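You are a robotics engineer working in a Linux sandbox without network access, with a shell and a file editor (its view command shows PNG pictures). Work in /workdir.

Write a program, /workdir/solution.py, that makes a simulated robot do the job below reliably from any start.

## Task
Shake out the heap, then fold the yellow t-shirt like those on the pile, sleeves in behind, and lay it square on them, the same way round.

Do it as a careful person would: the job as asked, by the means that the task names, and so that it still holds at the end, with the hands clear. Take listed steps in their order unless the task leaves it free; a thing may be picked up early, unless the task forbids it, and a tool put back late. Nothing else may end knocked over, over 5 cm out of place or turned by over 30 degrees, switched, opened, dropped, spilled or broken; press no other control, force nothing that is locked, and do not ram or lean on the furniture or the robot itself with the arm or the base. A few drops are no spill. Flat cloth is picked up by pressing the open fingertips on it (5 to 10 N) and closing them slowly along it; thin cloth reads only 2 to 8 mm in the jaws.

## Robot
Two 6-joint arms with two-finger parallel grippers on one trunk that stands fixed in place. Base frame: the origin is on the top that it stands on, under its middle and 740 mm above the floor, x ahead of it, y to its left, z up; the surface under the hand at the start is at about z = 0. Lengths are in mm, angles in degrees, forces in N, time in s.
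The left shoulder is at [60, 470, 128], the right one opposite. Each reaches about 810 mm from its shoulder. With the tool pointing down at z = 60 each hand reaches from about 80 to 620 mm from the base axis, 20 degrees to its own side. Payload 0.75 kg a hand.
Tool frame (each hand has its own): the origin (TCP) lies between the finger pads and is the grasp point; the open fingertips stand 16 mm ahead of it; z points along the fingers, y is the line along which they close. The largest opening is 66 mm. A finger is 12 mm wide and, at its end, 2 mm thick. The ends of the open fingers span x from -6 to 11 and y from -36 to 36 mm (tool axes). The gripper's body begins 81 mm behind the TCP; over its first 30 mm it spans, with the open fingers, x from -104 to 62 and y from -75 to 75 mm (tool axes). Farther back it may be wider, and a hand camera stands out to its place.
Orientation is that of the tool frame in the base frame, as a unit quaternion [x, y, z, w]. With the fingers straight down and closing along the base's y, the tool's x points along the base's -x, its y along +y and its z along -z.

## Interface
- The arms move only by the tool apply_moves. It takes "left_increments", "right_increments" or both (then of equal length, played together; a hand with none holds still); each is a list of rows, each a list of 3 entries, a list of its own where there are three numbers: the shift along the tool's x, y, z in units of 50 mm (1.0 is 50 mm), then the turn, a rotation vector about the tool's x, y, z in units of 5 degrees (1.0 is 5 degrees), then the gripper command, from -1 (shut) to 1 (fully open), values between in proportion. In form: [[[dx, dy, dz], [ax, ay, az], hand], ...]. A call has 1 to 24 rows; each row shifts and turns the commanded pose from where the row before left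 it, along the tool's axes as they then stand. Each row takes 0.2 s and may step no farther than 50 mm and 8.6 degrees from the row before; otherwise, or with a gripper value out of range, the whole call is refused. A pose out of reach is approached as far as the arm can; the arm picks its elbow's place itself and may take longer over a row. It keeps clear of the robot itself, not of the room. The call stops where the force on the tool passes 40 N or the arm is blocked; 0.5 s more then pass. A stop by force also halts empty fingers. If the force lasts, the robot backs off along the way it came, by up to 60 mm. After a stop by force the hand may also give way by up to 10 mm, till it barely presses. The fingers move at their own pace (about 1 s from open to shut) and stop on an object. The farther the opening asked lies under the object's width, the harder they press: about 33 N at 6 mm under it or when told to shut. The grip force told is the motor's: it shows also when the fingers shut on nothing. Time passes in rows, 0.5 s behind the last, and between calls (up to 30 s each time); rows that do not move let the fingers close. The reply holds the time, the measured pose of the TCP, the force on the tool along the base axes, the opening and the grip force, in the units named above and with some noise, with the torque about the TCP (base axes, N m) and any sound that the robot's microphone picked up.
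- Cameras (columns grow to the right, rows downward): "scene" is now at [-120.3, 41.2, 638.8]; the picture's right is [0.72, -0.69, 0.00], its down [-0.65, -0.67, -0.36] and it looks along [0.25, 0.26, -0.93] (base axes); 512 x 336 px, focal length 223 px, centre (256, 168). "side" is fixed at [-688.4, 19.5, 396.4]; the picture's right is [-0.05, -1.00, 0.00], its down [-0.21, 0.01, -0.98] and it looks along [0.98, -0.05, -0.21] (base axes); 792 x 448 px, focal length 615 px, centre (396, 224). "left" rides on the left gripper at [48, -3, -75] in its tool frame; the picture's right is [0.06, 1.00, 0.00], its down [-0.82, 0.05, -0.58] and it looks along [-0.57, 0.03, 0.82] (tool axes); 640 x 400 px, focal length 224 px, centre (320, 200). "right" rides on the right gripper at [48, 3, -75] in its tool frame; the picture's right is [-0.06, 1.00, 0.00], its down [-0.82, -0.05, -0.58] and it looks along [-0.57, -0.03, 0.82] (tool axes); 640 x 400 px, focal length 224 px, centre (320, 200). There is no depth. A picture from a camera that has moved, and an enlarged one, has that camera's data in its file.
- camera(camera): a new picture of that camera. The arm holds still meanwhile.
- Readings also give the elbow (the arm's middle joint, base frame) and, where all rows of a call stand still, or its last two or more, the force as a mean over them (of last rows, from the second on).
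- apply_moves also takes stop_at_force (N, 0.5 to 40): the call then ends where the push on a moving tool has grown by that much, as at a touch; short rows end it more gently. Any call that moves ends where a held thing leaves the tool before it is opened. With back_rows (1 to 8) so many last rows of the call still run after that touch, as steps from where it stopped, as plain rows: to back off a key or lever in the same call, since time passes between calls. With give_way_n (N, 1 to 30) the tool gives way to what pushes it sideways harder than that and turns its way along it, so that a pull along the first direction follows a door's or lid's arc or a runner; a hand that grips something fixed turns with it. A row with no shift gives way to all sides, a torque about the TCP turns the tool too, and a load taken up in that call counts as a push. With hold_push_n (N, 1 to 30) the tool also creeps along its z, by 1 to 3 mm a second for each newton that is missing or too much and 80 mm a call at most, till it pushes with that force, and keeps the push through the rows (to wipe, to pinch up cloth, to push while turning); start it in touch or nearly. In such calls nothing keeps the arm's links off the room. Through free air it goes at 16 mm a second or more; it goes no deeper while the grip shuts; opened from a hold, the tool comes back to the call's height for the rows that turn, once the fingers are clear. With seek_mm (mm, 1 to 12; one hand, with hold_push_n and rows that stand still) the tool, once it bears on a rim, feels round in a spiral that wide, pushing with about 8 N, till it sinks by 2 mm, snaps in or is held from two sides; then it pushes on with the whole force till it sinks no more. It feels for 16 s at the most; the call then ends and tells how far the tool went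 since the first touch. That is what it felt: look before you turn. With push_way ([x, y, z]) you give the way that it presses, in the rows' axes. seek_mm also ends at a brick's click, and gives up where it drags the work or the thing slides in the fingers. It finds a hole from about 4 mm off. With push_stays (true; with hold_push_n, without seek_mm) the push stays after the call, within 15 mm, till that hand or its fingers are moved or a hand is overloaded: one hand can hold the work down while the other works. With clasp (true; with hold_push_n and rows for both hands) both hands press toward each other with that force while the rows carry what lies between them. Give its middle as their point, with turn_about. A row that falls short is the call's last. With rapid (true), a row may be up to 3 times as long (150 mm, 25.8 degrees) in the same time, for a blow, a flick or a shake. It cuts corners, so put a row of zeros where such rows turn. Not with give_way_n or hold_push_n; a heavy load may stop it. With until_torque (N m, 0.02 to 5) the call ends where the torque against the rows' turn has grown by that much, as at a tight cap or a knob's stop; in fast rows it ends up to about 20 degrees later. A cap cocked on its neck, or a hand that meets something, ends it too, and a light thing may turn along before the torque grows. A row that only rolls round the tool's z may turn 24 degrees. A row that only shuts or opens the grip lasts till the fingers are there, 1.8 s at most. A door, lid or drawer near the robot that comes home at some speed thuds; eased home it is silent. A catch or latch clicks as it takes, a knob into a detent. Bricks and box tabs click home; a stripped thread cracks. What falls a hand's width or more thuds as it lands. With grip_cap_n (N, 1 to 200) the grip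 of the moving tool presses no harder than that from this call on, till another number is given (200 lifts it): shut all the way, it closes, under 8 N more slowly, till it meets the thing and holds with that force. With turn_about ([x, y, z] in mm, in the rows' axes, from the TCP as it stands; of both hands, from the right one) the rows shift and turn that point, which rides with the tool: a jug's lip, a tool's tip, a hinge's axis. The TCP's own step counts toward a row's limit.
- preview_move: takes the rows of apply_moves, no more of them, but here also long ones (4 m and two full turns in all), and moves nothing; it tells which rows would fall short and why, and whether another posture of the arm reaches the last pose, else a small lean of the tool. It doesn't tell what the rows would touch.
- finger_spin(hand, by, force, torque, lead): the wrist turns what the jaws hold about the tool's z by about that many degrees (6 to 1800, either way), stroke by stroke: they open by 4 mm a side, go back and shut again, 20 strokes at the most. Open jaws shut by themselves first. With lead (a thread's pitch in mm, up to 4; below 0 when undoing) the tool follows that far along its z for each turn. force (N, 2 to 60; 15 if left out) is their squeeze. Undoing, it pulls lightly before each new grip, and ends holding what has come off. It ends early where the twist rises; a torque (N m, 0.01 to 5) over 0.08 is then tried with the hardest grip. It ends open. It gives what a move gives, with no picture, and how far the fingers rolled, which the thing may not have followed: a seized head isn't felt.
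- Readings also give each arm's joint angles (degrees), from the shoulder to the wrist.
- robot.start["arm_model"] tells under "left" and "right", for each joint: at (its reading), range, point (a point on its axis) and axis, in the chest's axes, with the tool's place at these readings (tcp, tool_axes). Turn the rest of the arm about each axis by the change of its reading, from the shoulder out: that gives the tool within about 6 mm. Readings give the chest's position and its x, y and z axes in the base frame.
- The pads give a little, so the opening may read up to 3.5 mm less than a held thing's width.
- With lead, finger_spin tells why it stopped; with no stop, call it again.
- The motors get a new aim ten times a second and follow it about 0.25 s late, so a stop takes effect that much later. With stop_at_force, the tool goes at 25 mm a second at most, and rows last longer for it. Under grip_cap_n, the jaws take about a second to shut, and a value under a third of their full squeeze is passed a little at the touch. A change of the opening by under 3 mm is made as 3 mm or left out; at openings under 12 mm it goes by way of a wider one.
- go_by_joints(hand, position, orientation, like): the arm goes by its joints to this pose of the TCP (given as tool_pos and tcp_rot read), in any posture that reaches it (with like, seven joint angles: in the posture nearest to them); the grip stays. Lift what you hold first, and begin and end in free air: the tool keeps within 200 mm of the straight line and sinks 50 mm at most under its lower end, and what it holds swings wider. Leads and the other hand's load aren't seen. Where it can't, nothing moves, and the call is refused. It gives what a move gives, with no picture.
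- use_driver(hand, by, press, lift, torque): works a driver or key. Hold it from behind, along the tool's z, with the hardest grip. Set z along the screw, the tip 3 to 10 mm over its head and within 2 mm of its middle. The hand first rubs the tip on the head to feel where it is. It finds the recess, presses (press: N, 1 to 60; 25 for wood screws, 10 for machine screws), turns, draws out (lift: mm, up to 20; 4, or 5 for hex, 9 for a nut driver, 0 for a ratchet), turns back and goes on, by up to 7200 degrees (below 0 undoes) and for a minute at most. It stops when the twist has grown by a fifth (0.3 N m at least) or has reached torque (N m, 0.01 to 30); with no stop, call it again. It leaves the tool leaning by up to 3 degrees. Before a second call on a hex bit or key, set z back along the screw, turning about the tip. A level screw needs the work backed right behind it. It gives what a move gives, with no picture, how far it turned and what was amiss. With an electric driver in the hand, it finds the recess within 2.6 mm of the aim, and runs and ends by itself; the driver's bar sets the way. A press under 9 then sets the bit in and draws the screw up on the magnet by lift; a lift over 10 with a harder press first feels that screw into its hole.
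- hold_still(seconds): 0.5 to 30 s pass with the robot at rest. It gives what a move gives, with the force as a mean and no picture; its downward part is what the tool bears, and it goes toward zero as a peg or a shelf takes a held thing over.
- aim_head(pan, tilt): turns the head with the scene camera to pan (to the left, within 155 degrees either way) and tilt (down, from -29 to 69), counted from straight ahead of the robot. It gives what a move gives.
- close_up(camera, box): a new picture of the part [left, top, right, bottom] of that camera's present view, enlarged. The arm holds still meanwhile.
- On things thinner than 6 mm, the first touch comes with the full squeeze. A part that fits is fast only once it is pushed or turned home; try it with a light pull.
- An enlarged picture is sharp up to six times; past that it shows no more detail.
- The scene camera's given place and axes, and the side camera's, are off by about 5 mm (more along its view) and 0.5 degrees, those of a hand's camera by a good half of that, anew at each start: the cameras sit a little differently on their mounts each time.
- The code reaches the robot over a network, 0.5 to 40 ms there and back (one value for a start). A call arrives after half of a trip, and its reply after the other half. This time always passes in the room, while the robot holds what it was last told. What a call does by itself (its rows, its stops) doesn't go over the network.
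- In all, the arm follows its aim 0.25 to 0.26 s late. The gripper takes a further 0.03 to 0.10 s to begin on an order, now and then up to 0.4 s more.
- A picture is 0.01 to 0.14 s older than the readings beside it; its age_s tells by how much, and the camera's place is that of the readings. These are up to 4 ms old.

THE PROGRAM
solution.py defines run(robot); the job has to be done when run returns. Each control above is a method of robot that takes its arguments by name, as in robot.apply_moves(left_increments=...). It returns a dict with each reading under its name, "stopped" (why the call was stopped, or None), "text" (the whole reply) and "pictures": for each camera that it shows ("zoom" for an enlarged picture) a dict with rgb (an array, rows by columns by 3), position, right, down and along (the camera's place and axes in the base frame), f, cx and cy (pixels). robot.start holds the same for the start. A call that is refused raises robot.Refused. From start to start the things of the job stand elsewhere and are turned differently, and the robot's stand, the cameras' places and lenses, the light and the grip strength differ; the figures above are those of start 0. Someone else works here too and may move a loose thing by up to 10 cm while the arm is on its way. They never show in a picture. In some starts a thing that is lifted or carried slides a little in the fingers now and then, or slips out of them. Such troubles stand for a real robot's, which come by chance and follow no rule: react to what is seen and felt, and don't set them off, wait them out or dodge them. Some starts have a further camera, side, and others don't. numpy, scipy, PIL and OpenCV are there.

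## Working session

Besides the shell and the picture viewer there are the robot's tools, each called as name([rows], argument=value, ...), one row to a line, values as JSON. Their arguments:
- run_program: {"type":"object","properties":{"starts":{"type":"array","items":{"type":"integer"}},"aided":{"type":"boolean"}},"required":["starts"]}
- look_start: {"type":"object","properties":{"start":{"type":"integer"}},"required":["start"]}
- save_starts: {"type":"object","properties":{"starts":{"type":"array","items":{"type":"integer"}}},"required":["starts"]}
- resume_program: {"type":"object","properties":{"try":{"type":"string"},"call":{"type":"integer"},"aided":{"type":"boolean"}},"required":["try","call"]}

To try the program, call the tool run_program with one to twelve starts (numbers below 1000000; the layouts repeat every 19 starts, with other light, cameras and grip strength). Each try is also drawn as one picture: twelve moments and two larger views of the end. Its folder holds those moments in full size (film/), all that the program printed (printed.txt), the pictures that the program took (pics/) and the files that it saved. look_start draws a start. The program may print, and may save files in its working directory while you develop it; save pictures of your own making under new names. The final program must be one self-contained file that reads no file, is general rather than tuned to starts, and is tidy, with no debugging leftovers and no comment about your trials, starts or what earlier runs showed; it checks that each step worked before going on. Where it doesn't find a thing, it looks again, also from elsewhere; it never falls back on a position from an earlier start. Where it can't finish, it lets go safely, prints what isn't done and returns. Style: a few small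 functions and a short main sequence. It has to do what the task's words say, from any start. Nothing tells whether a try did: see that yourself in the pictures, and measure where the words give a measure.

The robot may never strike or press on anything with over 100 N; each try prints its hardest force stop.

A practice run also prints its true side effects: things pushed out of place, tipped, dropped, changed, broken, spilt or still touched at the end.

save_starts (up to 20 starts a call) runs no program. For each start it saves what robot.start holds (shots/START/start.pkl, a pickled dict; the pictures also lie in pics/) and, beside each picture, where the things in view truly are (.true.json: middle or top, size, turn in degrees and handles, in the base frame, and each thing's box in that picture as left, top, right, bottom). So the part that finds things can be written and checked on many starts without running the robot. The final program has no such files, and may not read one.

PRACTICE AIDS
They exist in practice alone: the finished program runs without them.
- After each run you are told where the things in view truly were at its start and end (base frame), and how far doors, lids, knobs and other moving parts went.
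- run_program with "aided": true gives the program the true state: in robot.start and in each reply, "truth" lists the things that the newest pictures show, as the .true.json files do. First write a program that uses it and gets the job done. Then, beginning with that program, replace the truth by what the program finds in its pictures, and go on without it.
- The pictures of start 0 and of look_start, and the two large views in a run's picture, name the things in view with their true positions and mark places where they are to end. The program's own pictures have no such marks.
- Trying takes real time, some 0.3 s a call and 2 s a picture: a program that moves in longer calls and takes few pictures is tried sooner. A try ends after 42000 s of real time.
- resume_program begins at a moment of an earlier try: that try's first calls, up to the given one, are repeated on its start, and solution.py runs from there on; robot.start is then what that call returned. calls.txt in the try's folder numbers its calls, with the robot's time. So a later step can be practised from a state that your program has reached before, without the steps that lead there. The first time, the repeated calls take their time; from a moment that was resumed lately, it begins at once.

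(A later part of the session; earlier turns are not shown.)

View /workdir/v/a.png

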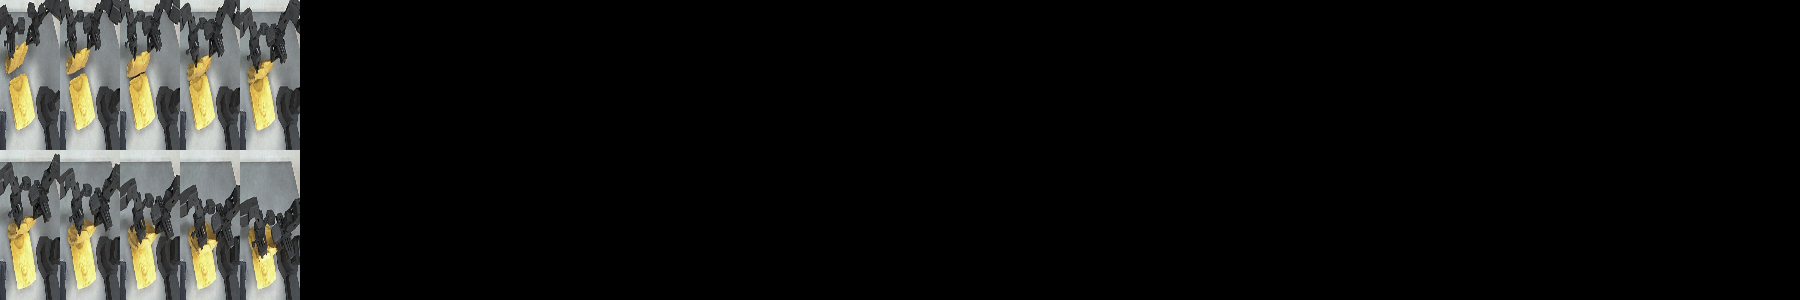

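```bash
cd /workdir; cat e.py; wc -l src/*.py; cat src/d_task.py
```

```text
DBG['limit']=330
def main(robot):
    arms,eyes=Arms(robot),Eyes(robot); eyes.offset=np.array([2.96,5.92,0]); eyes.pile=(np.array([100.15,-198.9]),17.47)
    eyes.pile_area=(abs((GRID-eyes.pile[0]-(10,-12))@toward(17.5))<142)&(abs((GRID-eyes.pile[0]-(10,-12))@toward(107.5))<128)
    pile,angle=eyes.pile_for_arms(); way=toward(angle)
    release(arms, HANDS, -0.1).by(HANDS, np.array([60.0, 0.0, 100.0]))
    push_back(arms, pile - (FOLDED_LENGTH / 2 + 8) * way, way, 36)
    print('FAULT',fault_on_pile(arms,eyes))
    take_back(arms,eyes); print('##',robot.camera(camera='scene')['truth'])
    lay_face_up(arms,eyes)
  291 src/a_motion.py
  242 src/b_vision.py
   86 src/c_hands.py
  319 src/d_task.py
   81 src/dbg.py
 1019 total


def calibrate(arms, eyes):
    """Touches the bare table with both hands and shifts the camera so that it sees them where they are read."""
    arms.park()
    eyes.look()
    cloth = GRID[eyes.cloth]
    for x in (450, 500, 400, 300, 200):
        spots = {"left": Spot(np.array([x, 200.0]), toward(-90)), "right": Spot(np.array([x, 20.0]), toward(90))}
        if all((np.linalg.norm(cloth - spot.place, axis=1) > 70).all() for spot in spots.values()):
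            break
    else:
        return
    arms.grip.update({h: SHUT for h in HANDS})
    touch_down(arms, {h: spots[h].place for h in HANDS}, {h: pinch_axes(h, spots[h], 25) for h in HANDS})
    errors = {}
    for hand in HANDS:
        tip, axes = arms.pose(hand)
        tip = at(tip + 2.5 * axes[:, 0], 0)
        seen = fingertip_in(eyes.close_up(tip[0] + [-90, 90], tip[1] + [-80, 80]), tip, axes)
        if seen is not None and np.linalg.norm(tip - seen) < 28:
            errors[hand] = tip - seen
    if errors:
        eyes.offset = np.mean(list(errors.values()), axis=0)
        arms.misread.update({h: (error - eyes.offset)[:2] for h, error in errors.items()})
    arms.by(HANDS, 80 * UP)


def survey(arms, eyes):
    """Clears the view and looks at the table, from other sides too if the pile or the shirt does not show."""
    arms.park()
    for pan in (0, -20, 20, 0):
        if pan != eyes.pan:
            eyes.turn_to(pan)
        eyes.look()
        if (eyes.find_pile() or eyes.pile) and blobs(eyes.cloth & ~eyes.pile_area):
            break
    return GRID[eyes.shirt()]


def farthest_corner(points, origin):
    """The spot at the corner farthest from `origin` that the left hand can pinch."""
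    rest = points
    while len(rest):
        corner = rest[np.argmax(np.linalg.norm(rest - origin, axis=1))]
        spot = spot_at(points, corner)
        if pinch_axes("left", spot) is not None:
            return spot
        rest = rest[np.linalg.norm(rest - corner, axis=1) > 90]
    raise Mishap("the shirt lies out of reach")


def pick_up(arms, eyes):
    """Takes the shirt in the left hand: a heap by its top, anything flatter by the corner nearest the robot."""
    points = survey(arms, eyes)
    if np.linalg.norm(points - points.mean(0), axis=1).max() < 170:
        arms.grip["left"] = OPEN
        arms.reach({"left": at(eyes.raised(points.mean(0), 60.0), 175)}).by(["left"], -110 * UP).run()
        shut(arms, ["left"])
        if arms.holding():
            return
        release(arms, ["left"]).by(["left"], 70 * UP)
        points = survey(arms, eyes)
    pinch(arms, {"left": farthest_corner(points, FAR_AHEAD)}, 0.5)


def take_by_ends(arms, eyes):
    """Shakes the shirt from the left hand and trails it out, until it hangs at full length; the right takes its far end."""
    end = np.array([540.0, 400.0])
    for _ in range(4):
        arms.by(["left"], 90 * UP).reach({"left": (200, 90, 630), "right": PARK["right"]}, 30)
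        shake(arms, ["left"]).reach({"left": (140, 30, 540)}, 30).reach({"left": at(end, 35)}).run()
        eyes.look()
        points = GRID[eyes.shirt()]
        spot = farthest_corner(points, end)
        if np.linalg.norm(spot.place - end) > 445 and pinch_axes("right", spot) is not None:
            return pinch(arms, {"right": spot}, 0.4)
        release(arms, ["left"], 0.6)
        pinch(arms, {"left": spot}, 0.4)
    raise Mishap("the shirt does not hang out to its length")


def drape(arms):
    """Spreads the shirt between the hands, shakes it and draws it away from the robot over the table."""
    span = arms.span() + 8
    z, left, angle = (445, (168, 315), 84) if span > 400 else (510, (200, 260), 90)
    arms.by(HANDS, 60 * UP).reach(pair((270, 130), 90, z, span))
    shake(arms, HANDS).reach(pair(left - toward(angle) * span / 2, angle, z - 5, span))
    arms.reach(pair((535, 145), 90, 35, span), 20).reach(pair((635, 135), 90, 30, span), 38).run()


def next_hold(arms, eyes):
    """The spots of the draped shirt that the hands should change to: none if they have its hem, None if no change helps."""
    eyes.look()
    cloth = eyes.shirt()
    points, tips = GRID[cloth], {h: arms.tip(h)[:2] + (10, 0) for h in HANDS}
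    overlap, corners = fit_draped(cloth, tips["left"], tips["right"])
    if overlap < 0.86:
        return None
    hem, cuffs = sorted(corners[:2], key=lambda c: -c.place[1]), sorted(corners[2:], key=lambda c: c.free)
    on_hem, on_cuff = ([h for h in HANDS if any(np.linalg.norm(c.place - tips[h]) < 85 for c in kind)] for kind in (hem, cuffs))
    if len(on_hem) == 2:
        wanted = {}
    elif hem[0].free and hem[1].free:
        wanted = dict(zip(HANDS, hem))
    elif len(on_cuff) == 1 and cuffs[1].free:
        wanted = {OTHER[on_cuff[0]]: cuffs[1]}
    elif on_hem:
        wanted = {OTHER[on_hem[0]]: max(hem, key=lambda c: np.linalg.norm(c.place - tips[on_hem[0]]))}
    else:
        return None
    spots = {h: corner_near(points, corner.place, corner.way) for h, corner in wanted.items()}
    left, right = (spots[h].place if h in spots else tips[h] for h in HANDS)
    return spots if left[1] - right[1] > 150 and all(pinch_axes(h, spot) is not None for h, spot in spots.items()) else None


def take_by_hem(arms, eyes):
    """From any hold with both hands, changes the hold until each hand has a corner of the hem."""
    tucks = 0
    for _ in range(9):
        drape(arms)
        spots = next_hold(arms, eyes)
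        points = GRID[eyes.shirt()]
        if spots is None:
            release(arms, HANDS, 0.3).reach({"right": PARK["right"]})
            pinch(arms, {"left": farthest_corner(points, (1500, 700))}, 0.4)
            take_by_ends(arms, eyes)
        elif len(spots) == 2 and tucks < 2 and any(tucked_under(points, spot) for spot in spots.values()):
            tucks += 1
        else:
            if spots:
                pinch(release(arms, spots, 0.3), spots)
            if len(spots) != 1 and 250 < arms.span() < 370:
                return
    raise Mishap("the hem was not found")


def lay_out(arms):
    """Hangs the shirt by its hem and lays it flat, the collar away from the robot."""
    span = np.clip(arms.span() + 10, 310, 345)
    arms.by(HANDS, 60 * UP).reach(pair((340, 120), 90, 520, span), 50).reach(pair((610, 120), 90, 515, span), 90).run()
    arms.reach(pair((160, 126), 90, 35, span)).to(pair((100, 126), 90, 10, span)).run()
    release(arms, HANDS)


def body_of(points):
    """The outline of the laid-out shirt along its centre line, and that line's t."""
    rough = Outline(points, 0.0)
    stations = rough.near + np.arange(30, 251, 20)
    middles = [rough.edges(s).mean() for s in stations]
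    shape = Outline(points, math.degrees(math.atan(np.polyfit(stations, middles, 1)[0])))
    return shape, np.median([shape.edges(shape.near + s).mean() for s in range(30, 251, 20)])


def collar_of(shape, centre):
    """The t of the collar's middle, and by how much the far edge differs from the pattern's there."""
    ts = np.arange(-112.0, 113.0, 8.0)
    neckline = np.interp(abs(ts), HALF_PATTERN[:3:-1, 1], HALF_PATTERN[:3:-1, 0])
    fits = []
    for middle in centre + np.arange(-30.0, 31.0, 2.0):
        gaps = [shape.s[abs(shape.t - middle - t) < 3].max(initial=0) for t in ts] - neckline
        fits.append((abs(gaps - np.polyval(np.polyfit(ts, gaps, 1), ts)).mean(), middle))
    return min(fits)[::-1]


def lies_flat(shape, centre):
    widths = [np.ptp(shape.edges(shape.near + s)) for s in range(50, 231, 20)]
    collar, misfit = collar_of(shape, centre)
    return (322 < min(widths) and max(widths) < 385 and 452 < np.ptp(shape.ends(centre - 100)) < 505
            and abs(collar - centre) < 17 and misfit < 3.5)


def print_offset(eyes, shape, centre):
    """How far the chest print lies off the centre line; None if it does not show."""
    marks = GRID[ink(eyes.plan, eyes.shirt()) > 0.12]
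    s, t = marks @ shape.along - shape.near, marks @ shape.across - centre
    inked = np.histogram2d(s, t, bins=(10, 6), range=((240, 400), (-48, 48)))[0] > 1
    if inked.mean() < 0.3:
        return None
    return abs(np.percentile(t[(s > 235) & (s < 400) & (abs(t) < 75)], [15, 85]).mean())


def lay_face_up(arms, eyes):
    """Shakes the shirt out and lays it down until it is smooth and face up. Gives its outline and centre line.

    Begun anew from its left hem corner, it shows the same face again; from its right cuff, the other."""
    for _ in range(4):
        take_by_ends(arms, eyes)
        take_by_hem(arms, eyes)
        lay_out(arms)
        points = survey(arms, eyes)
        shape, centre = body_of(points)
        offset = print_offset(eyes, shape, centre)
        face_up = offset is not None
        if face_up and offset < 15 and lies_flat(shape, centre):
            return shape, centre
        pinch(arms, {"left": farthest_corner(points, (1500, -1000) if face_up else (200, 1500))}, 0.4)
    raise Mishap("the shirt does not lie flat and face up")


def fold_sides_under(arms, eyes, shape, centre):
    """Lifts the shirt along its right fold line, so that this side hangs behind, and lays it over its own left side."""
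    shoulder, hem = collar_of(shape, centre)[0] - 90, centre - 100
    pinch(arms, {"left": Spot(shape.place(shape.ends(shoulder)[1] - 18, shoulder), -shape.along),
                 "right": Spot(shape.place(shape.ends(hem)[0] + 13, hem), shape.along)})
    span, sweep = arms.span() + 6, np.array([236.0, 173.0])

    def line(ys, z):
        near = 615 - span
        return {"left": (near + math.sqrt(span**2 - (ys[0] - ys[1])**2), 15 + ys[0], z), "right": (near, 15 + ys[1], z + 8)}

    for tolerance in (11, 13, 18):
        arms.by(HANDS, 60 * UP).to(line(sweep - (243, 175), 385)).to(line(sweep, 205), step=30).run()
        for ys, z in (((145, 125), 145), ((92, 86), 75), ((32, 30), 24), ((0, 0), 10)):
            arms.to(line(ys, z), step=30)
        arms.run()
        eyes.look()
        excess = np.ptp(Outline(GRID[eyes.shirt()], 0.0).edges(428)) - STRIP_WIDTH
        if abs(excess) < tolerance:
            return release(arms, HANDS, -0.3)
        sweep = np.clip(sweep - 2 * excess, (196, 150), (285, 215))
    raise Mishap("the sides did not fold to the pile's width")


def push_back(arms, edge, way, distance):
    """Pushes the pile's top shirt, with what lies on it, along `way` until its near edge is in its place again."""
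    start = edge - (distance + 35) * way
    axes = pinch_axes("right", Spot(start, way))
    if axes is None:
        raise Mishap("the pile is out of reach")
    arms.grip["right"] = OPEN
    arms.reach({"left": PARK["left"]}).to({"right": at(start, 150)}, {"right": axes}).to({"right": at(start, 50)}).run()
    arms.carry([{"right": at(place, 28)} for place in (start, edge)])
    arms.by(["right"], at(-30 * way, 0)).by(["right"], 130 * UP)


def fold_onto_pile(arms, eyes):
    """Lifts the strip across its middle, its ends still on the table, and draws it onto the pile, the collar half on top."""
    strip = Outline(survey(arms, eyes))
    widths = [np.ptp(strip.edges(s)) for s in np.linspace(strip.near + 25, strip.far - 60, 14)]
    if not (465 < strip.length < 520 and 160 < min(widths) and max(widths) < 225):
        raise Mishap("the sides are not folded neatly")
    if eyes.pile is None:
        raise Mishap("the pile is not to be seen")
    fold = (strip.near + strip.far) / 2 - 4
    right, left = strip.edges(fold)
    pinch(arms, {"left": Spot(strip.place(fold + 3, left - 27) + arms.misread["left"], -strip.across),
                 "right": Spot(strip.place(fold - 3, right + 25) + arms.misread["right"], strip.across)},
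          OPEN, least_lean=25, level=4.0)
    span, tilt = arms.span() + 6, (arms.tip("left") - arms.tip("right"))[2] / 2

    def line(middle, angle, z):
        tips = pair(middle, angle + 90, z, span)
        return {"left": tips["left"] + tilt * UP, "right": tips["right"] - tilt * UP}

    for shift, z in ((25, 72), (120, 172), (165, 172), (-100, 160)):
        arms.to(line(strip.place(fold + shift, (right + left) / 2), strip.angle, z), step=35)
    pile, angle = eyes.pile_for_arms()
    # The trailing ends lag to the left, the more so the farther the pile is turned that way.
    way, aside = toward(angle), (3 + 0.4 * angle) * toward(angle - 90)
    arms.to(line(pile + 170 * way + 220 * toward(90 + min(angle, 0)), (strip.angle + angle) / 2, 172), step=35)
    arms.to(line(pile + 170 * way + aside + 15 * toward(angle - 90), angle, 168), step=35).run()
    clear_of_mast = {"left": turned(tool_axes(angle - 90), at(toward(130), 0), 35), "right": tool_axes(angle + 90, 5)}
    arms.carry([line(pile + shift * way + aside, angle, z) for shift, z in OVER_PILE], clear_of_mast)
    dragged = eyes.pile_dragged()
    arms.carry([line(pile + (shift - dragged) * way, angle, z) for shift, z in ONTO_PILE])
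    release(arms, HANDS, -0.1).by(HANDS, np.array([60.0, 0.0, 100.0]))
    if dragged > 8:
        push_back(arms, pile - (FOLDED_LENGTH / 2 + 8) * way, way, dragged)


def fault_on_pile(arms, eyes):
    """What is amiss with the shirt as it lies on the pile, or None."""
    arms.park()
    eyes.look()
    if len(blobs(eyes.cloth)) != 1:
        return "the shirt did not stay on the pile"
    cloth = eyes.on_pile(blobs(eyes.cloth)[0]) > 0.5
    # Lower layers appear shifted toward the camera, which is nearer and farther left than the pile.
    beyond = max(abs(PILE_S[cloth.any(1)] + 3).max() - FOLDED_LENGTH / 2 - 5, abs(PILE_T[cloth.any(0)] - 2).max() - FOLDED_WIDTH / 2)
    if beyond > np.interp(arms.reply["time"], (AMPLE_TIME, 2 * AMPLE_TIME), (CLOSE_TOLERANCE, TOLERANCE)):
        return "the shirt stands out beyond the pile's edges"
    if PILE_T[cloth[PILE_S > 75].any(0)].max(initial=0) - PILE_T[cloth.any(0)][0] > FOLDED_WIDTH + TOLERANCE - 3:
        return "the shirt is wider than the pile"
    neck, clearness = collar_seam(eyes.on_pile(ink(eyes.plan, eyes.cloth)))
    if clearness < 0.016 or abs(neck - (FOLDED_LENGTH / 2, -4)).max() > TOLERANCE - 4:
        return "the collar does not show in the middle of the far edge"
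    return None


def take_back(arms, eyes):
    """Takes the shirt on the pile by its left shoulder; one that lies mostly on the table is picked up there."""
    eyes.look()
    if eyes.pile is None or blobs(eyes.cloth & ~eyes.pile_area, 20000):
        return pick_up(arms, eyes)
    pile, angle = eyes.pile_for_arms()
    pinch(arms, {"left": Spot(pile + 103 * toward(angle + 39), -toward(angle + 39))}, 0.4, level=45.0)


def run(robot):
    arms, eyes = Arms(robot), Eyes(robot)
    folded = False
    for attempt in range(ATTEMPTS):
        try:
            if attempt == 0:
                calibrate(arms, eyes)
            (take_back if folded else pick_up)(arms, eyes)
            folded = False
            fold_sides_under(arms, eyes, *lay_face_up(arms, eyes))
            folded = True
            fold_onto_pile(arms, eyes)
            fault = fault_on_pile(arms, eyes)
        except (Mishap, robot.Refused) as mishap:
            fault = str(mishap)
            put_down(arms)
        if fault is None or arms.reply["time"] > TIME_FOR_ATTEMPTS:
            break
        print(f"This attempt failed: {fault}.")
    print("The shirt lies folded on the pile." if fault is None else f"Not done, it is not neatly folded on the pile: {fault}.")
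```

```bash
cd /workdir; cat src/a_motion.py; cat src/c_hands.py
```

```text
"""Shakes out a heaped t-shirt, folds it with the sleeves in behind, and lays it on the pile.

The shirt is regrasped until it hangs by its hem, and is laid out face up. It is then lifted along its right fold line
and laid down in a loop that turns both sides under. Last, it is lifted across its middle and drawn onto the pile.
Lengths are in mm and angles in degrees, in the base frame.
"""
import math
import re
from collections import namedtuple

import cv2
import numpy as np
from scipy import ndimage
from scipy.spatial.transform import Rotation

ATTEMPTS, TIME_FOR_ATTEMPTS = 10, 1000.0
# How far the folded shirt may differ from the pile; while there is ample time to fold it anew, it may stand out less.
TOLERANCE, CLOSE_TOLERANCE, AMPLE_TIME = 25.0, 15.0, 450.0
HANDS = ("left", "right")
OTHER = {"left": "right", "right": "left"}
OPEN, SHUT = 1.0, -1.0
PLAIN_ROW, RAPID_ROW = (49.5, 8.5), (146.0, 25.0)
UP = np.array([0.0, 0.0, 1.0])
PARK = {"left": np.array([350.0, 440.0, 215.0]), "right": np.array([330.0, -400.0, 185.0])}
FAR_AHEAD = np.array([1500.0, 140.0])
SHOULDER = {"left": np.array([60.0, 470.0, 128.0]), "right": np.array([60.0, -470.0, 128.0])}
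UPPER_ARM, FOREARM, WRIST_TO_TIP, TCP_TO_TIP = 305.9, 300.0, 216.0, 16.0
# Balls round the gripper: x, y, z in tool axes from the fingertips, and radius.
GRIPPER = np.array([[-5, 0, -55, 28], [-8, 48, -108, 30], [-8, -48, -108, 30], [-60, 0, -122, 22], [-97, 0, -118, 26],
                    [45, 0, -93, 16], [-10, 0, -160, 36], [0, 0, -216, 45]], float)
# Bounds of the free room over the table.
SIDE_WALL, BACK_WALL, SHELF_FRONT, SHELF_UNDERSIDE, RIGHT_FOOT_EDGE = 572.0, 675.0, 370.0, 640.0, -368.0

# The plan view of the table: its cell size, the height it is drawn at, and the place of each cell.
CELL, CLOTH_LEVEL = 2.0, 4.0
GRID = np.stack(np.meshgrid(np.arange(740, -80, -CELL), np.arange(620, -560, -CELL), indexing="ij"), -1)
# The parts of the table, as x and y ranges, that the plan is put together from.
TILES = [((-80, 700), (-560, 620)), ((200, 680), (-380, 20)), ((-80, 260), (-380, 20)), ((-20, 260), (-20, 380)),
         ((230, 680), (-20, 420))]
# The places, along and across the pile from its middle, at which it is drawn.
PILE_S = PILE_T = np.arange(-200, 201, CELL)

# The flat shirt, as (distance from the hem, distance from the centre line); its hem corners and cuffs, and where they point.
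HALF_PATTERN = np.array([(0, 175), (288, 179), (285, 212), (375, 259), (450, 148), (488, 62), (478, 0)], float)
PATTERN = np.vstack([HALF_PATTERN, HALF_PATTERN[-2::-1] * [1, -1]])
CORNERS = np.array([[(0, 175), (-0.7, 0.7)], [(0, -175), (-0.7, -0.7)], [(350, 246), (0, 1)], [(350, -246), (0, -1)]])
FOLDED_LENGTH, FOLDED_WIDTH = 244.0, 215.0
# The sides are folded in a little farther than that, as they spread again when the shirt is lifted.
STRIP_WIDTH = 187.0
# The way of the last fold, along the pile from its middle and in height: high at first, so as not to drag the pile along.
OVER_PILE, ONTO_PILE = ((125, 205), (45, 212), (-25, 164)), ((-79, 96), (-97, 66))

Corner = namedtuple("Corner", "place way free")
Spot = namedtuple("Spot", "place inward")


class Mishap(Exception):
    """A step did not work."""


def unit(v):
    v = np.asarray(v, float)
    return v / max(np.linalg.norm(v), 1e-9)


def heading(v):
    return math.degrees(math.atan2(v[1], v[0]))


def toward(angle):
    return np.array([math.cos(math.radians(angle)), math.sin(math.radians(angle))])


def wrap(angle, period=360.0):
    return (angle + period / 2) % period - period / 2


def at(xy, z):
    return np.array([xy[0], xy[1], z], float)


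def tool_axes(yaw, lean=0.0):
    """Fingers down, then leaning toward the heading `yaw`; they close across that heading."""
    return Rotation.from_euler("ZY", [yaw, 180.0 - lean], degrees=True).as_matrix()


def turned(axes, about, angle):
    return Rotation.from_rotvec(unit(about) * angle, degrees=True).as_matrix() @ axes


def outward(hand, point):
    return heading(np.asarray(point)[:2] - SHOULDER[hand][:2])


def possible(hand, tip, axes, other=None):
    """For each of several tool axes: whether the arm reaches the tip with them, clear of the room and the mast."""
    wrist = tip - WRIST_TO_TIP * axes[:, :, 2]
    w = wrist - SHOULDER[hand]
    far = np.linalg.norm(w, axis=1)
    good = (far > 150) & (far < UPPER_ARM + FOREARM - 10)
    far = np.clip(far, 150, UPPER_ARM + FOREARM - 10)
    waist, rise = np.arctan2(w[:, 1], w[:, 0]), np.arctan2(w[:, 2], np.hypot(w[:, 0], w[:, 1]))
    shoulder = math.radians(78.75) - rise - np.arccos((UPPER_ARM**2 + far**2 - FOREARM**2) / (2 * UPPER_ARM * far))
    slope = rise - np.arccos((FOREARM**2 + far**2 - UPPER_ARM**2) / (2 * FOREARM * far))
    forearm = np.stack([np.cos(slope) * np.cos(waist), np.cos(slope) * np.sin(waist), np.sin(slope)], 1)
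    across = np.stack([-np.sin(waist), np.cos(waist), 0 * waist], 1)
    m = np.stack([np.cross(across, forearm), across, forearm], 1) @ axes
    twist = wrap(np.arctan2(m[:, 1, 2], m[:, 0, 2]), math.pi)
    bend = np.degrees(np.arctan2(m[:, 0, 2] * np.cos(twist) + m[:, 1, 2] * np.sin(twist), m[:, 2, 2]))
    good &= (shoulder < math.radians(68)) & (abs(twist) < 1.3) & (bend > -100) & (bend < 120) & (np.hypot(w[:, 0], w[:, 1]) > 110)
    good &= SHOULDER[hand][1] - (20 - 300 * np.sin(shoulder)) * np.sin(waist) + 50 * abs(np.cos(waist)) < SIDE_WALL
    balls = [(tip + axes @ ball[:3], ball[3]) for ball in GRIPPER]
    if other is not None and np.linalg.norm(other[0] - tip) < 330:
        theirs = other[0] + GRIPPER[:, :3] @ other[1].T
        for centre, radius in balls:
            good &= (np.linalg.norm(centre[:, None] - theirs, axis=2) > radius + GRIPPER[:, 3] + 12).all(1)
    balls += [(wrist - back * forearm, 35) for back in (50, 100, 150, 200)]
    for centre, radius in balls:
        x, y, z = centre.T
        good &= (z > radius + 8 + min(tip[2], 0)) & (x + radius < BACK_WALL) & (y + radius < SIDE_WALL)
        good &= (x + radius < SHELF_FRONT) | (z + radius < SHELF_UNDERSIDE)
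        good &= np.hypot(x + 0.15 * (z - 70), y) > radius + np.where(z < 125, 48, 35)
    return good


TILTS = Rotation.from_rotvec([at(toward(way) * tilt, 0) for tilt in range(0, 112, 3)
                              for way in np.linspace(0, 360, min(1 + 2 * tilt, 48), endpoint=False)], degrees=True).as_matrix()


def within_reach(hand, tip, axes, other=None):
    """The tool axes, tilted as little as the arm needs to bring the fingertips there."""
    for tilts in np.split(TILTS, [1, 250]):
        good = possible(hand, tip, axes @ tilts, other)
        if good.any():
            return axes @ tilts[np.argmax(good)]
    return axes


def postures(poses):
    """The hands' (tip, axes), tilted as far as needed; the right hand makes room for the left."""
    found = {}
    for hand in sorted(poses):
        tip, axes = poses[hand]
        found[hand] = tip, within_reach(hand, tip, axes, found.get("left"))
    return found


def increment(start, end):
    """The shift of the TCP and the turn from one (tip, axes) to another, in the first one's axes."""
    shift = end[0] - start[0] - TCP_TO_TIP * (end[1] - start[1])[:, 2]
    return start[1].T @ shift, Rotation.from_matrix(start[1].T @ end[1]).as_rotvec(degrees=True)


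def steps(start, end, limit):
    """Even steps of the hands from one set of poses to another, none longer than `limit` (mm, degrees)."""
    moves = {h: increment(start[h], end[h]) for h in end}
    count = max(1, math.ceil(np.max(np.linalg.norm(list(moves.values()), axis=2) / limit)))
    return [{h: (start[h][0] + (end[h][0] - start[h][0]) * part,
                 start[h][1] @ Rotation.from_rotvec(moves[h][1] * part, degrees=True).as_matrix()) for h in end}
            for part in np.arange(1, count + 1) / count]


def natural(tips, lean=0.0):
    """Tool axes that face away from each hand's shoulder."""
    return {hand: tool_axes(outward(hand, tip), lean) for hand, tip in tips.items()}


def pair(middle, angle, z, span):
    """Places for both hands, the left one toward `angle` from their middle."""
    half = toward(angle) * span / 2
    return {"left": at(middle + half, z), "right": at(middle - half, z)}


class Arms:
    """Collects a path for the fingertips of both hands, in the base frame, and runs it."""

    def __init__(self, robot):
        self.robot = robot
        self.reply = robot.start
        self.grip = {h: OPEN if self.width(h) > 20 else SHUT for h in HANDS}
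        self.aim = {h: self.pose(h) for h in HANDS}
        self.commanded = dict(self.aim)
        self.axes = {h: self.aim[h][1] for h in HANDS}
        self.misread = {h: np.zeros(2) for h in HANDS}
        self.path, self.adrift, self.sank = [], True, False

    def pose(self, hand):
        axes = Rotation.from_quat(self.reply[hand + "_tcp_rot"]).as_matrix()
        return self.reply[hand + "_tool_pos"] + TCP_TO_TIP * axes[:, 2], axes

    def tip(self, hand):
        return self.pose(hand)[0]

    def span(self):
        return np.linalg.norm(self.tip("left") - self.tip("right"))

    def width(self, hand):
        return self.reply[hand + "_width"]

    def push(self, hand):
        return self.reply[hand + "_wrist_force"][2]

    def holding(self):
        return [h for h in HANDS if self.grip[h] == SHUT and self.width(h) > 0.6]

    def park(self):
        """Clears the table. After a stop the commanded poses are known only roughly, so they are set anew there."""
        self.reach(PARK).run()
        for hand, axes in natural(PARK).items() if self.adrift else ():
            self.reply = self.robot.go_by_joints(hand=hand, position=(PARK[hand] - TCP_TO_TIP * axes[:, 2]).tolist(),
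                                                 orientation=Rotation.from_matrix(axes).as_quat().tolist())
            self.aim[hand] = self.commanded[hand] = self.pose(hand) if self.reply["stopped"] else (PARK[hand], axes)
        self.adrift = False

    def to(self, tips, axes=None, step=45.0):
        """Adds a straight leg of `step` mm a row. The hands keep their wished axes where they can."""
        self.axes.update(axes or {})
        limit = PLAIN_ROW if step < 50 else RAPID_ROW
        goals = postures({h: (np.array(p, float), self.axes[h]) for h, p in tips.items()})
        for poses in steps(self.aim, goals, (step, 0.93 * limit[1])):
            for part in steps(self.aim, postures(poses), limit):
                self.add(part)
        return self

    def reach(self, tips, lean=0.0):
        return self.to(tips, natural(tips, lean))

    def by(self, hands, shift, step=45.0):
        return self.to({h: self.aim[h][0] + shift for h in hands}, step=step)

    def carry(self, route, axes=None):
        """Follows the route in short legs, each aimed beyond its end by as much as the soft arms then trail."""
        for tips in route:
            start = {h: self.tip(h) for h in tips}
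            sinks = np.mean([start[h][2] - tips[h][2] for h in tips]) > 20
            count = math.ceil(max(np.linalg.norm(tips[h] - start[h]) for h in tips) / 36)
            for part in np.arange(1, count + 1) / count:
                # Friction holds the arms up as they begin to sink.
                most_sag, self.sank = 12 if sinks and not self.sank else 45, sinks
                lag = {h: np.clip(self.aim[h][0] - self.tip(h), -15, (15, 15, most_sag)) for h in tips}
                self.to({h: start[h] + part * (tips[h] - start[h]) + lag[h] for h in tips}, axes, 40).run()

    def nudge(self, shifts):
        """Adds one short row without any turn."""
        return self.add({h: (self.aim[h][0] + shift, self.aim[h][1]) for h, shift in shifts.items()})

    def add(self, poses):
        if poses:
            self.path.append((poses, dict(self.grip)))
        self.aim = {**self.aim, **poses}
        return self

    def run(self):
        """Runs the path. It goes on after a row that fell short, or where the fingers let go of a fold that they only brushed."""
        path, self.path = self.path, []
        held = {h for h in self.holding() if self.width(h) < 20 and all(grip[h] == SHUT for _, grip in path)}
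        trouble, breaks = None, 0
        while path and not trouble:
            trouble, done = self.send(path[:24])
            path = path[done:]
            if path and done < 24:
                breaks += 1
                trouble = trouble or ("the way is out of reach" if breaks > 12 else None)
                path[:1] = [(poses, path[0][1]) for poses in steps(self.commanded, path[0][0], PLAIN_ROW)]
            if not held <= set(self.holding()):
                trouble = "the shirt slipped out of the fingers"
        self.aim = dict(self.commanded)
        if trouble:
            self.axes = {h: self.aim[h][1] for h in HANDS}
            raise Mishap(trouble)

    def send(self, path):
        """Runs one call; gives what stopped it, if anything, and the number of rows done."""
        rows, rapid, passed = {h: [] for poses, _ in path for h in poses}, False, []
        for poses, grip in path:
            for hand in rows:
                start, end = self.commanded[hand], poses.get(hand, self.commanded[hand])
                shift, spin = increment(start, end)
                rows[hand].append([(shift / 50).tolist(), (spin / 5).tolist(), grip[hand]])
                rapid |= np.linalg.norm(shift) > PLAIN_ROW[0] + 0.4 or np.linalg.norm(spin) > PLAIN_ROW[1] + 0.05
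                self.commanded[hand] = end
            passed.append(dict(self.commanded))
        self.reply = self.robot.apply_moves(rapid=bool(rapid), **{h + "_increments": rows[h] for h in rows})
        stopped = self.reply["stopped"]
        row = re.search(r"row (\d+).*left the tool", stopped) if stopped else re.search(r"out of reach.*?row (\d+)", self.reply["text"])
        if row:
            self.commanded = passed[int(row[1]) - 1]
        for hand in rows:
            if stopped or hand + " hand out of reach" in self.reply["text"]:
                self.commanded[hand], self.adrift = self.pose(hand), True
        return (None, int(row[1])) if row else (stopped, len(path))


def pinch_axes(hand, spot, least_lean=0):
    """Tool axes that put both fingertips on the table, closing across the spot's inward way as nearly as the arm can."""
    yaw = outward(hand, spot.place)
    most_lean = np.clip((np.linalg.norm(spot.place - SHOULDER[hand][:2]) - 400) / 4.5, least_lean + 10, 55)
    choices = sorted(((twist, lean) for twist in range(-80, 91, 10) for lean in range(least_lean or -20, int(most_lean) + 1, 5)),
                     key=lambda choice: 3 * abs(choice[0]) + abs(choice[1]))
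    axes = np.array([tool_axes(yaw + wrap(heading(spot.inward) + twist - yaw, 180.0), lean) for twist, lean in choices])
    good = possible(hand, at(spot.place, -10), axes) & possible(hand, at(spot.place, 70), axes)
    return axes[np.argmax(good)] if good.any() else None


def stiffness(arms, hand):
    """How much harder the soft arm presses for each millimetre that it aims lower."""
    return 950.0 / np.linalg.norm((arms.tip(hand) - SHOULDER[hand])[:2])


def depth_for(arms, hand, push):
    """How much lower to aim so as to press with `push` newtons."""
    return np.clip((push - arms.push(hand)) / stiffness(arms, hand), -6, 12) + (2.5 if arms.push(hand) < 5.5 else 0)


def touch_down(arms, places, axes, level=1.0):
    """Lowers the fingertips onto what lies at the places."""
    for height in (70, 27, 9, 0):
        arms.to({h: at(place, level + height) for h, place in places.items()}, axes)
    arms.run()
    for _ in range(2):
        arms.nudge({h: -UP * depth_for(arms, h, 7.0) for h in places if arms.push(h) < 5.5}).run()


def shut(arms, hands):
    """Shuts the fingers. Should they jam on the table, the hands rise a little and go on shutting."""
    arms.grip.update({h: SHUT for h in hands})
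    for rises in ((-1.1, 1.1, -1.1, 1.1, -1.1), (1.5, -1.1, 1.1, -1.1, 1.1)):
        for rise in rises:
            arms.nudge({h: UP * rise for h in hands})
        try:
            return arms.run()
        except Mishap:
            continue


def pinch(arms, spots, opening=0.2, least_lean=0, level=1.0):
    """Presses the open fingertips on the cloth and closes them along it; a hand that misses tries farther in."""
    for push in (10.5, 13.0, 15.0):
        axes = {h: pinch_axes(h, spot, least_lean) for h, spot in spots.items()}
        if any(found is None for found in axes.values()):
            raise Mishap("the place to pinch is out of reach")
        arms.grip.update({h: opening for h in spots})
        touch_down(arms, {h: spot.place for h, spot in spots.items()}, axes, level)
        arms.nudge({h: -UP * depth_for(arms, h, push) for h in spots})
        shut(arms, spots)
        spots = {h: Spot(place + 12 * inward, inward) for h, (place, inward) in spots.items() if arms.width(h) < 1.2}
        if not spots:
            return
    raise Mishap("the fingers did not catch the cloth")


def release(arms, hands, opening=0.0):
    """Opens the fingers and draws them off the cloth."""
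    arms.grip.update({h: opening for h in hands})
    for back in (1.1, 1.1, 1.1, 4, 20):
        arms.nudge({h: -back * arms.aim[h][1][:, 2] for h in hands})
    return arms.by(hands, 45 * UP)


def shake(arms, hands, stroke=65.0):
    for _ in range(2):
        arms.by(hands, -stroke * UP, step=140).by(hands, stroke * UP, step=140)
    return arms


def put_down(arms):
    """Lays down whatever is held, on the free part of the table, and clears the hands."""
    for careful in (True, True, False):
        try:
            held = [h for h in arms.holding() if arms.tip(h)[2] > 60]
            if held and careful:
                hand, other = held[0], OTHER[held[0]]
                release(arms, [other]).reach({other: PARK[other]}).run()
                arms.by([hand], 100 * UP).reach({hand: (220, 80, 540)}, 30).reach({hand: (500, 100, 35)}).run()
            return release(arms, HANDS, OPEN).park()
        except (Mishap, arms.robot.Refused):
            continue
```

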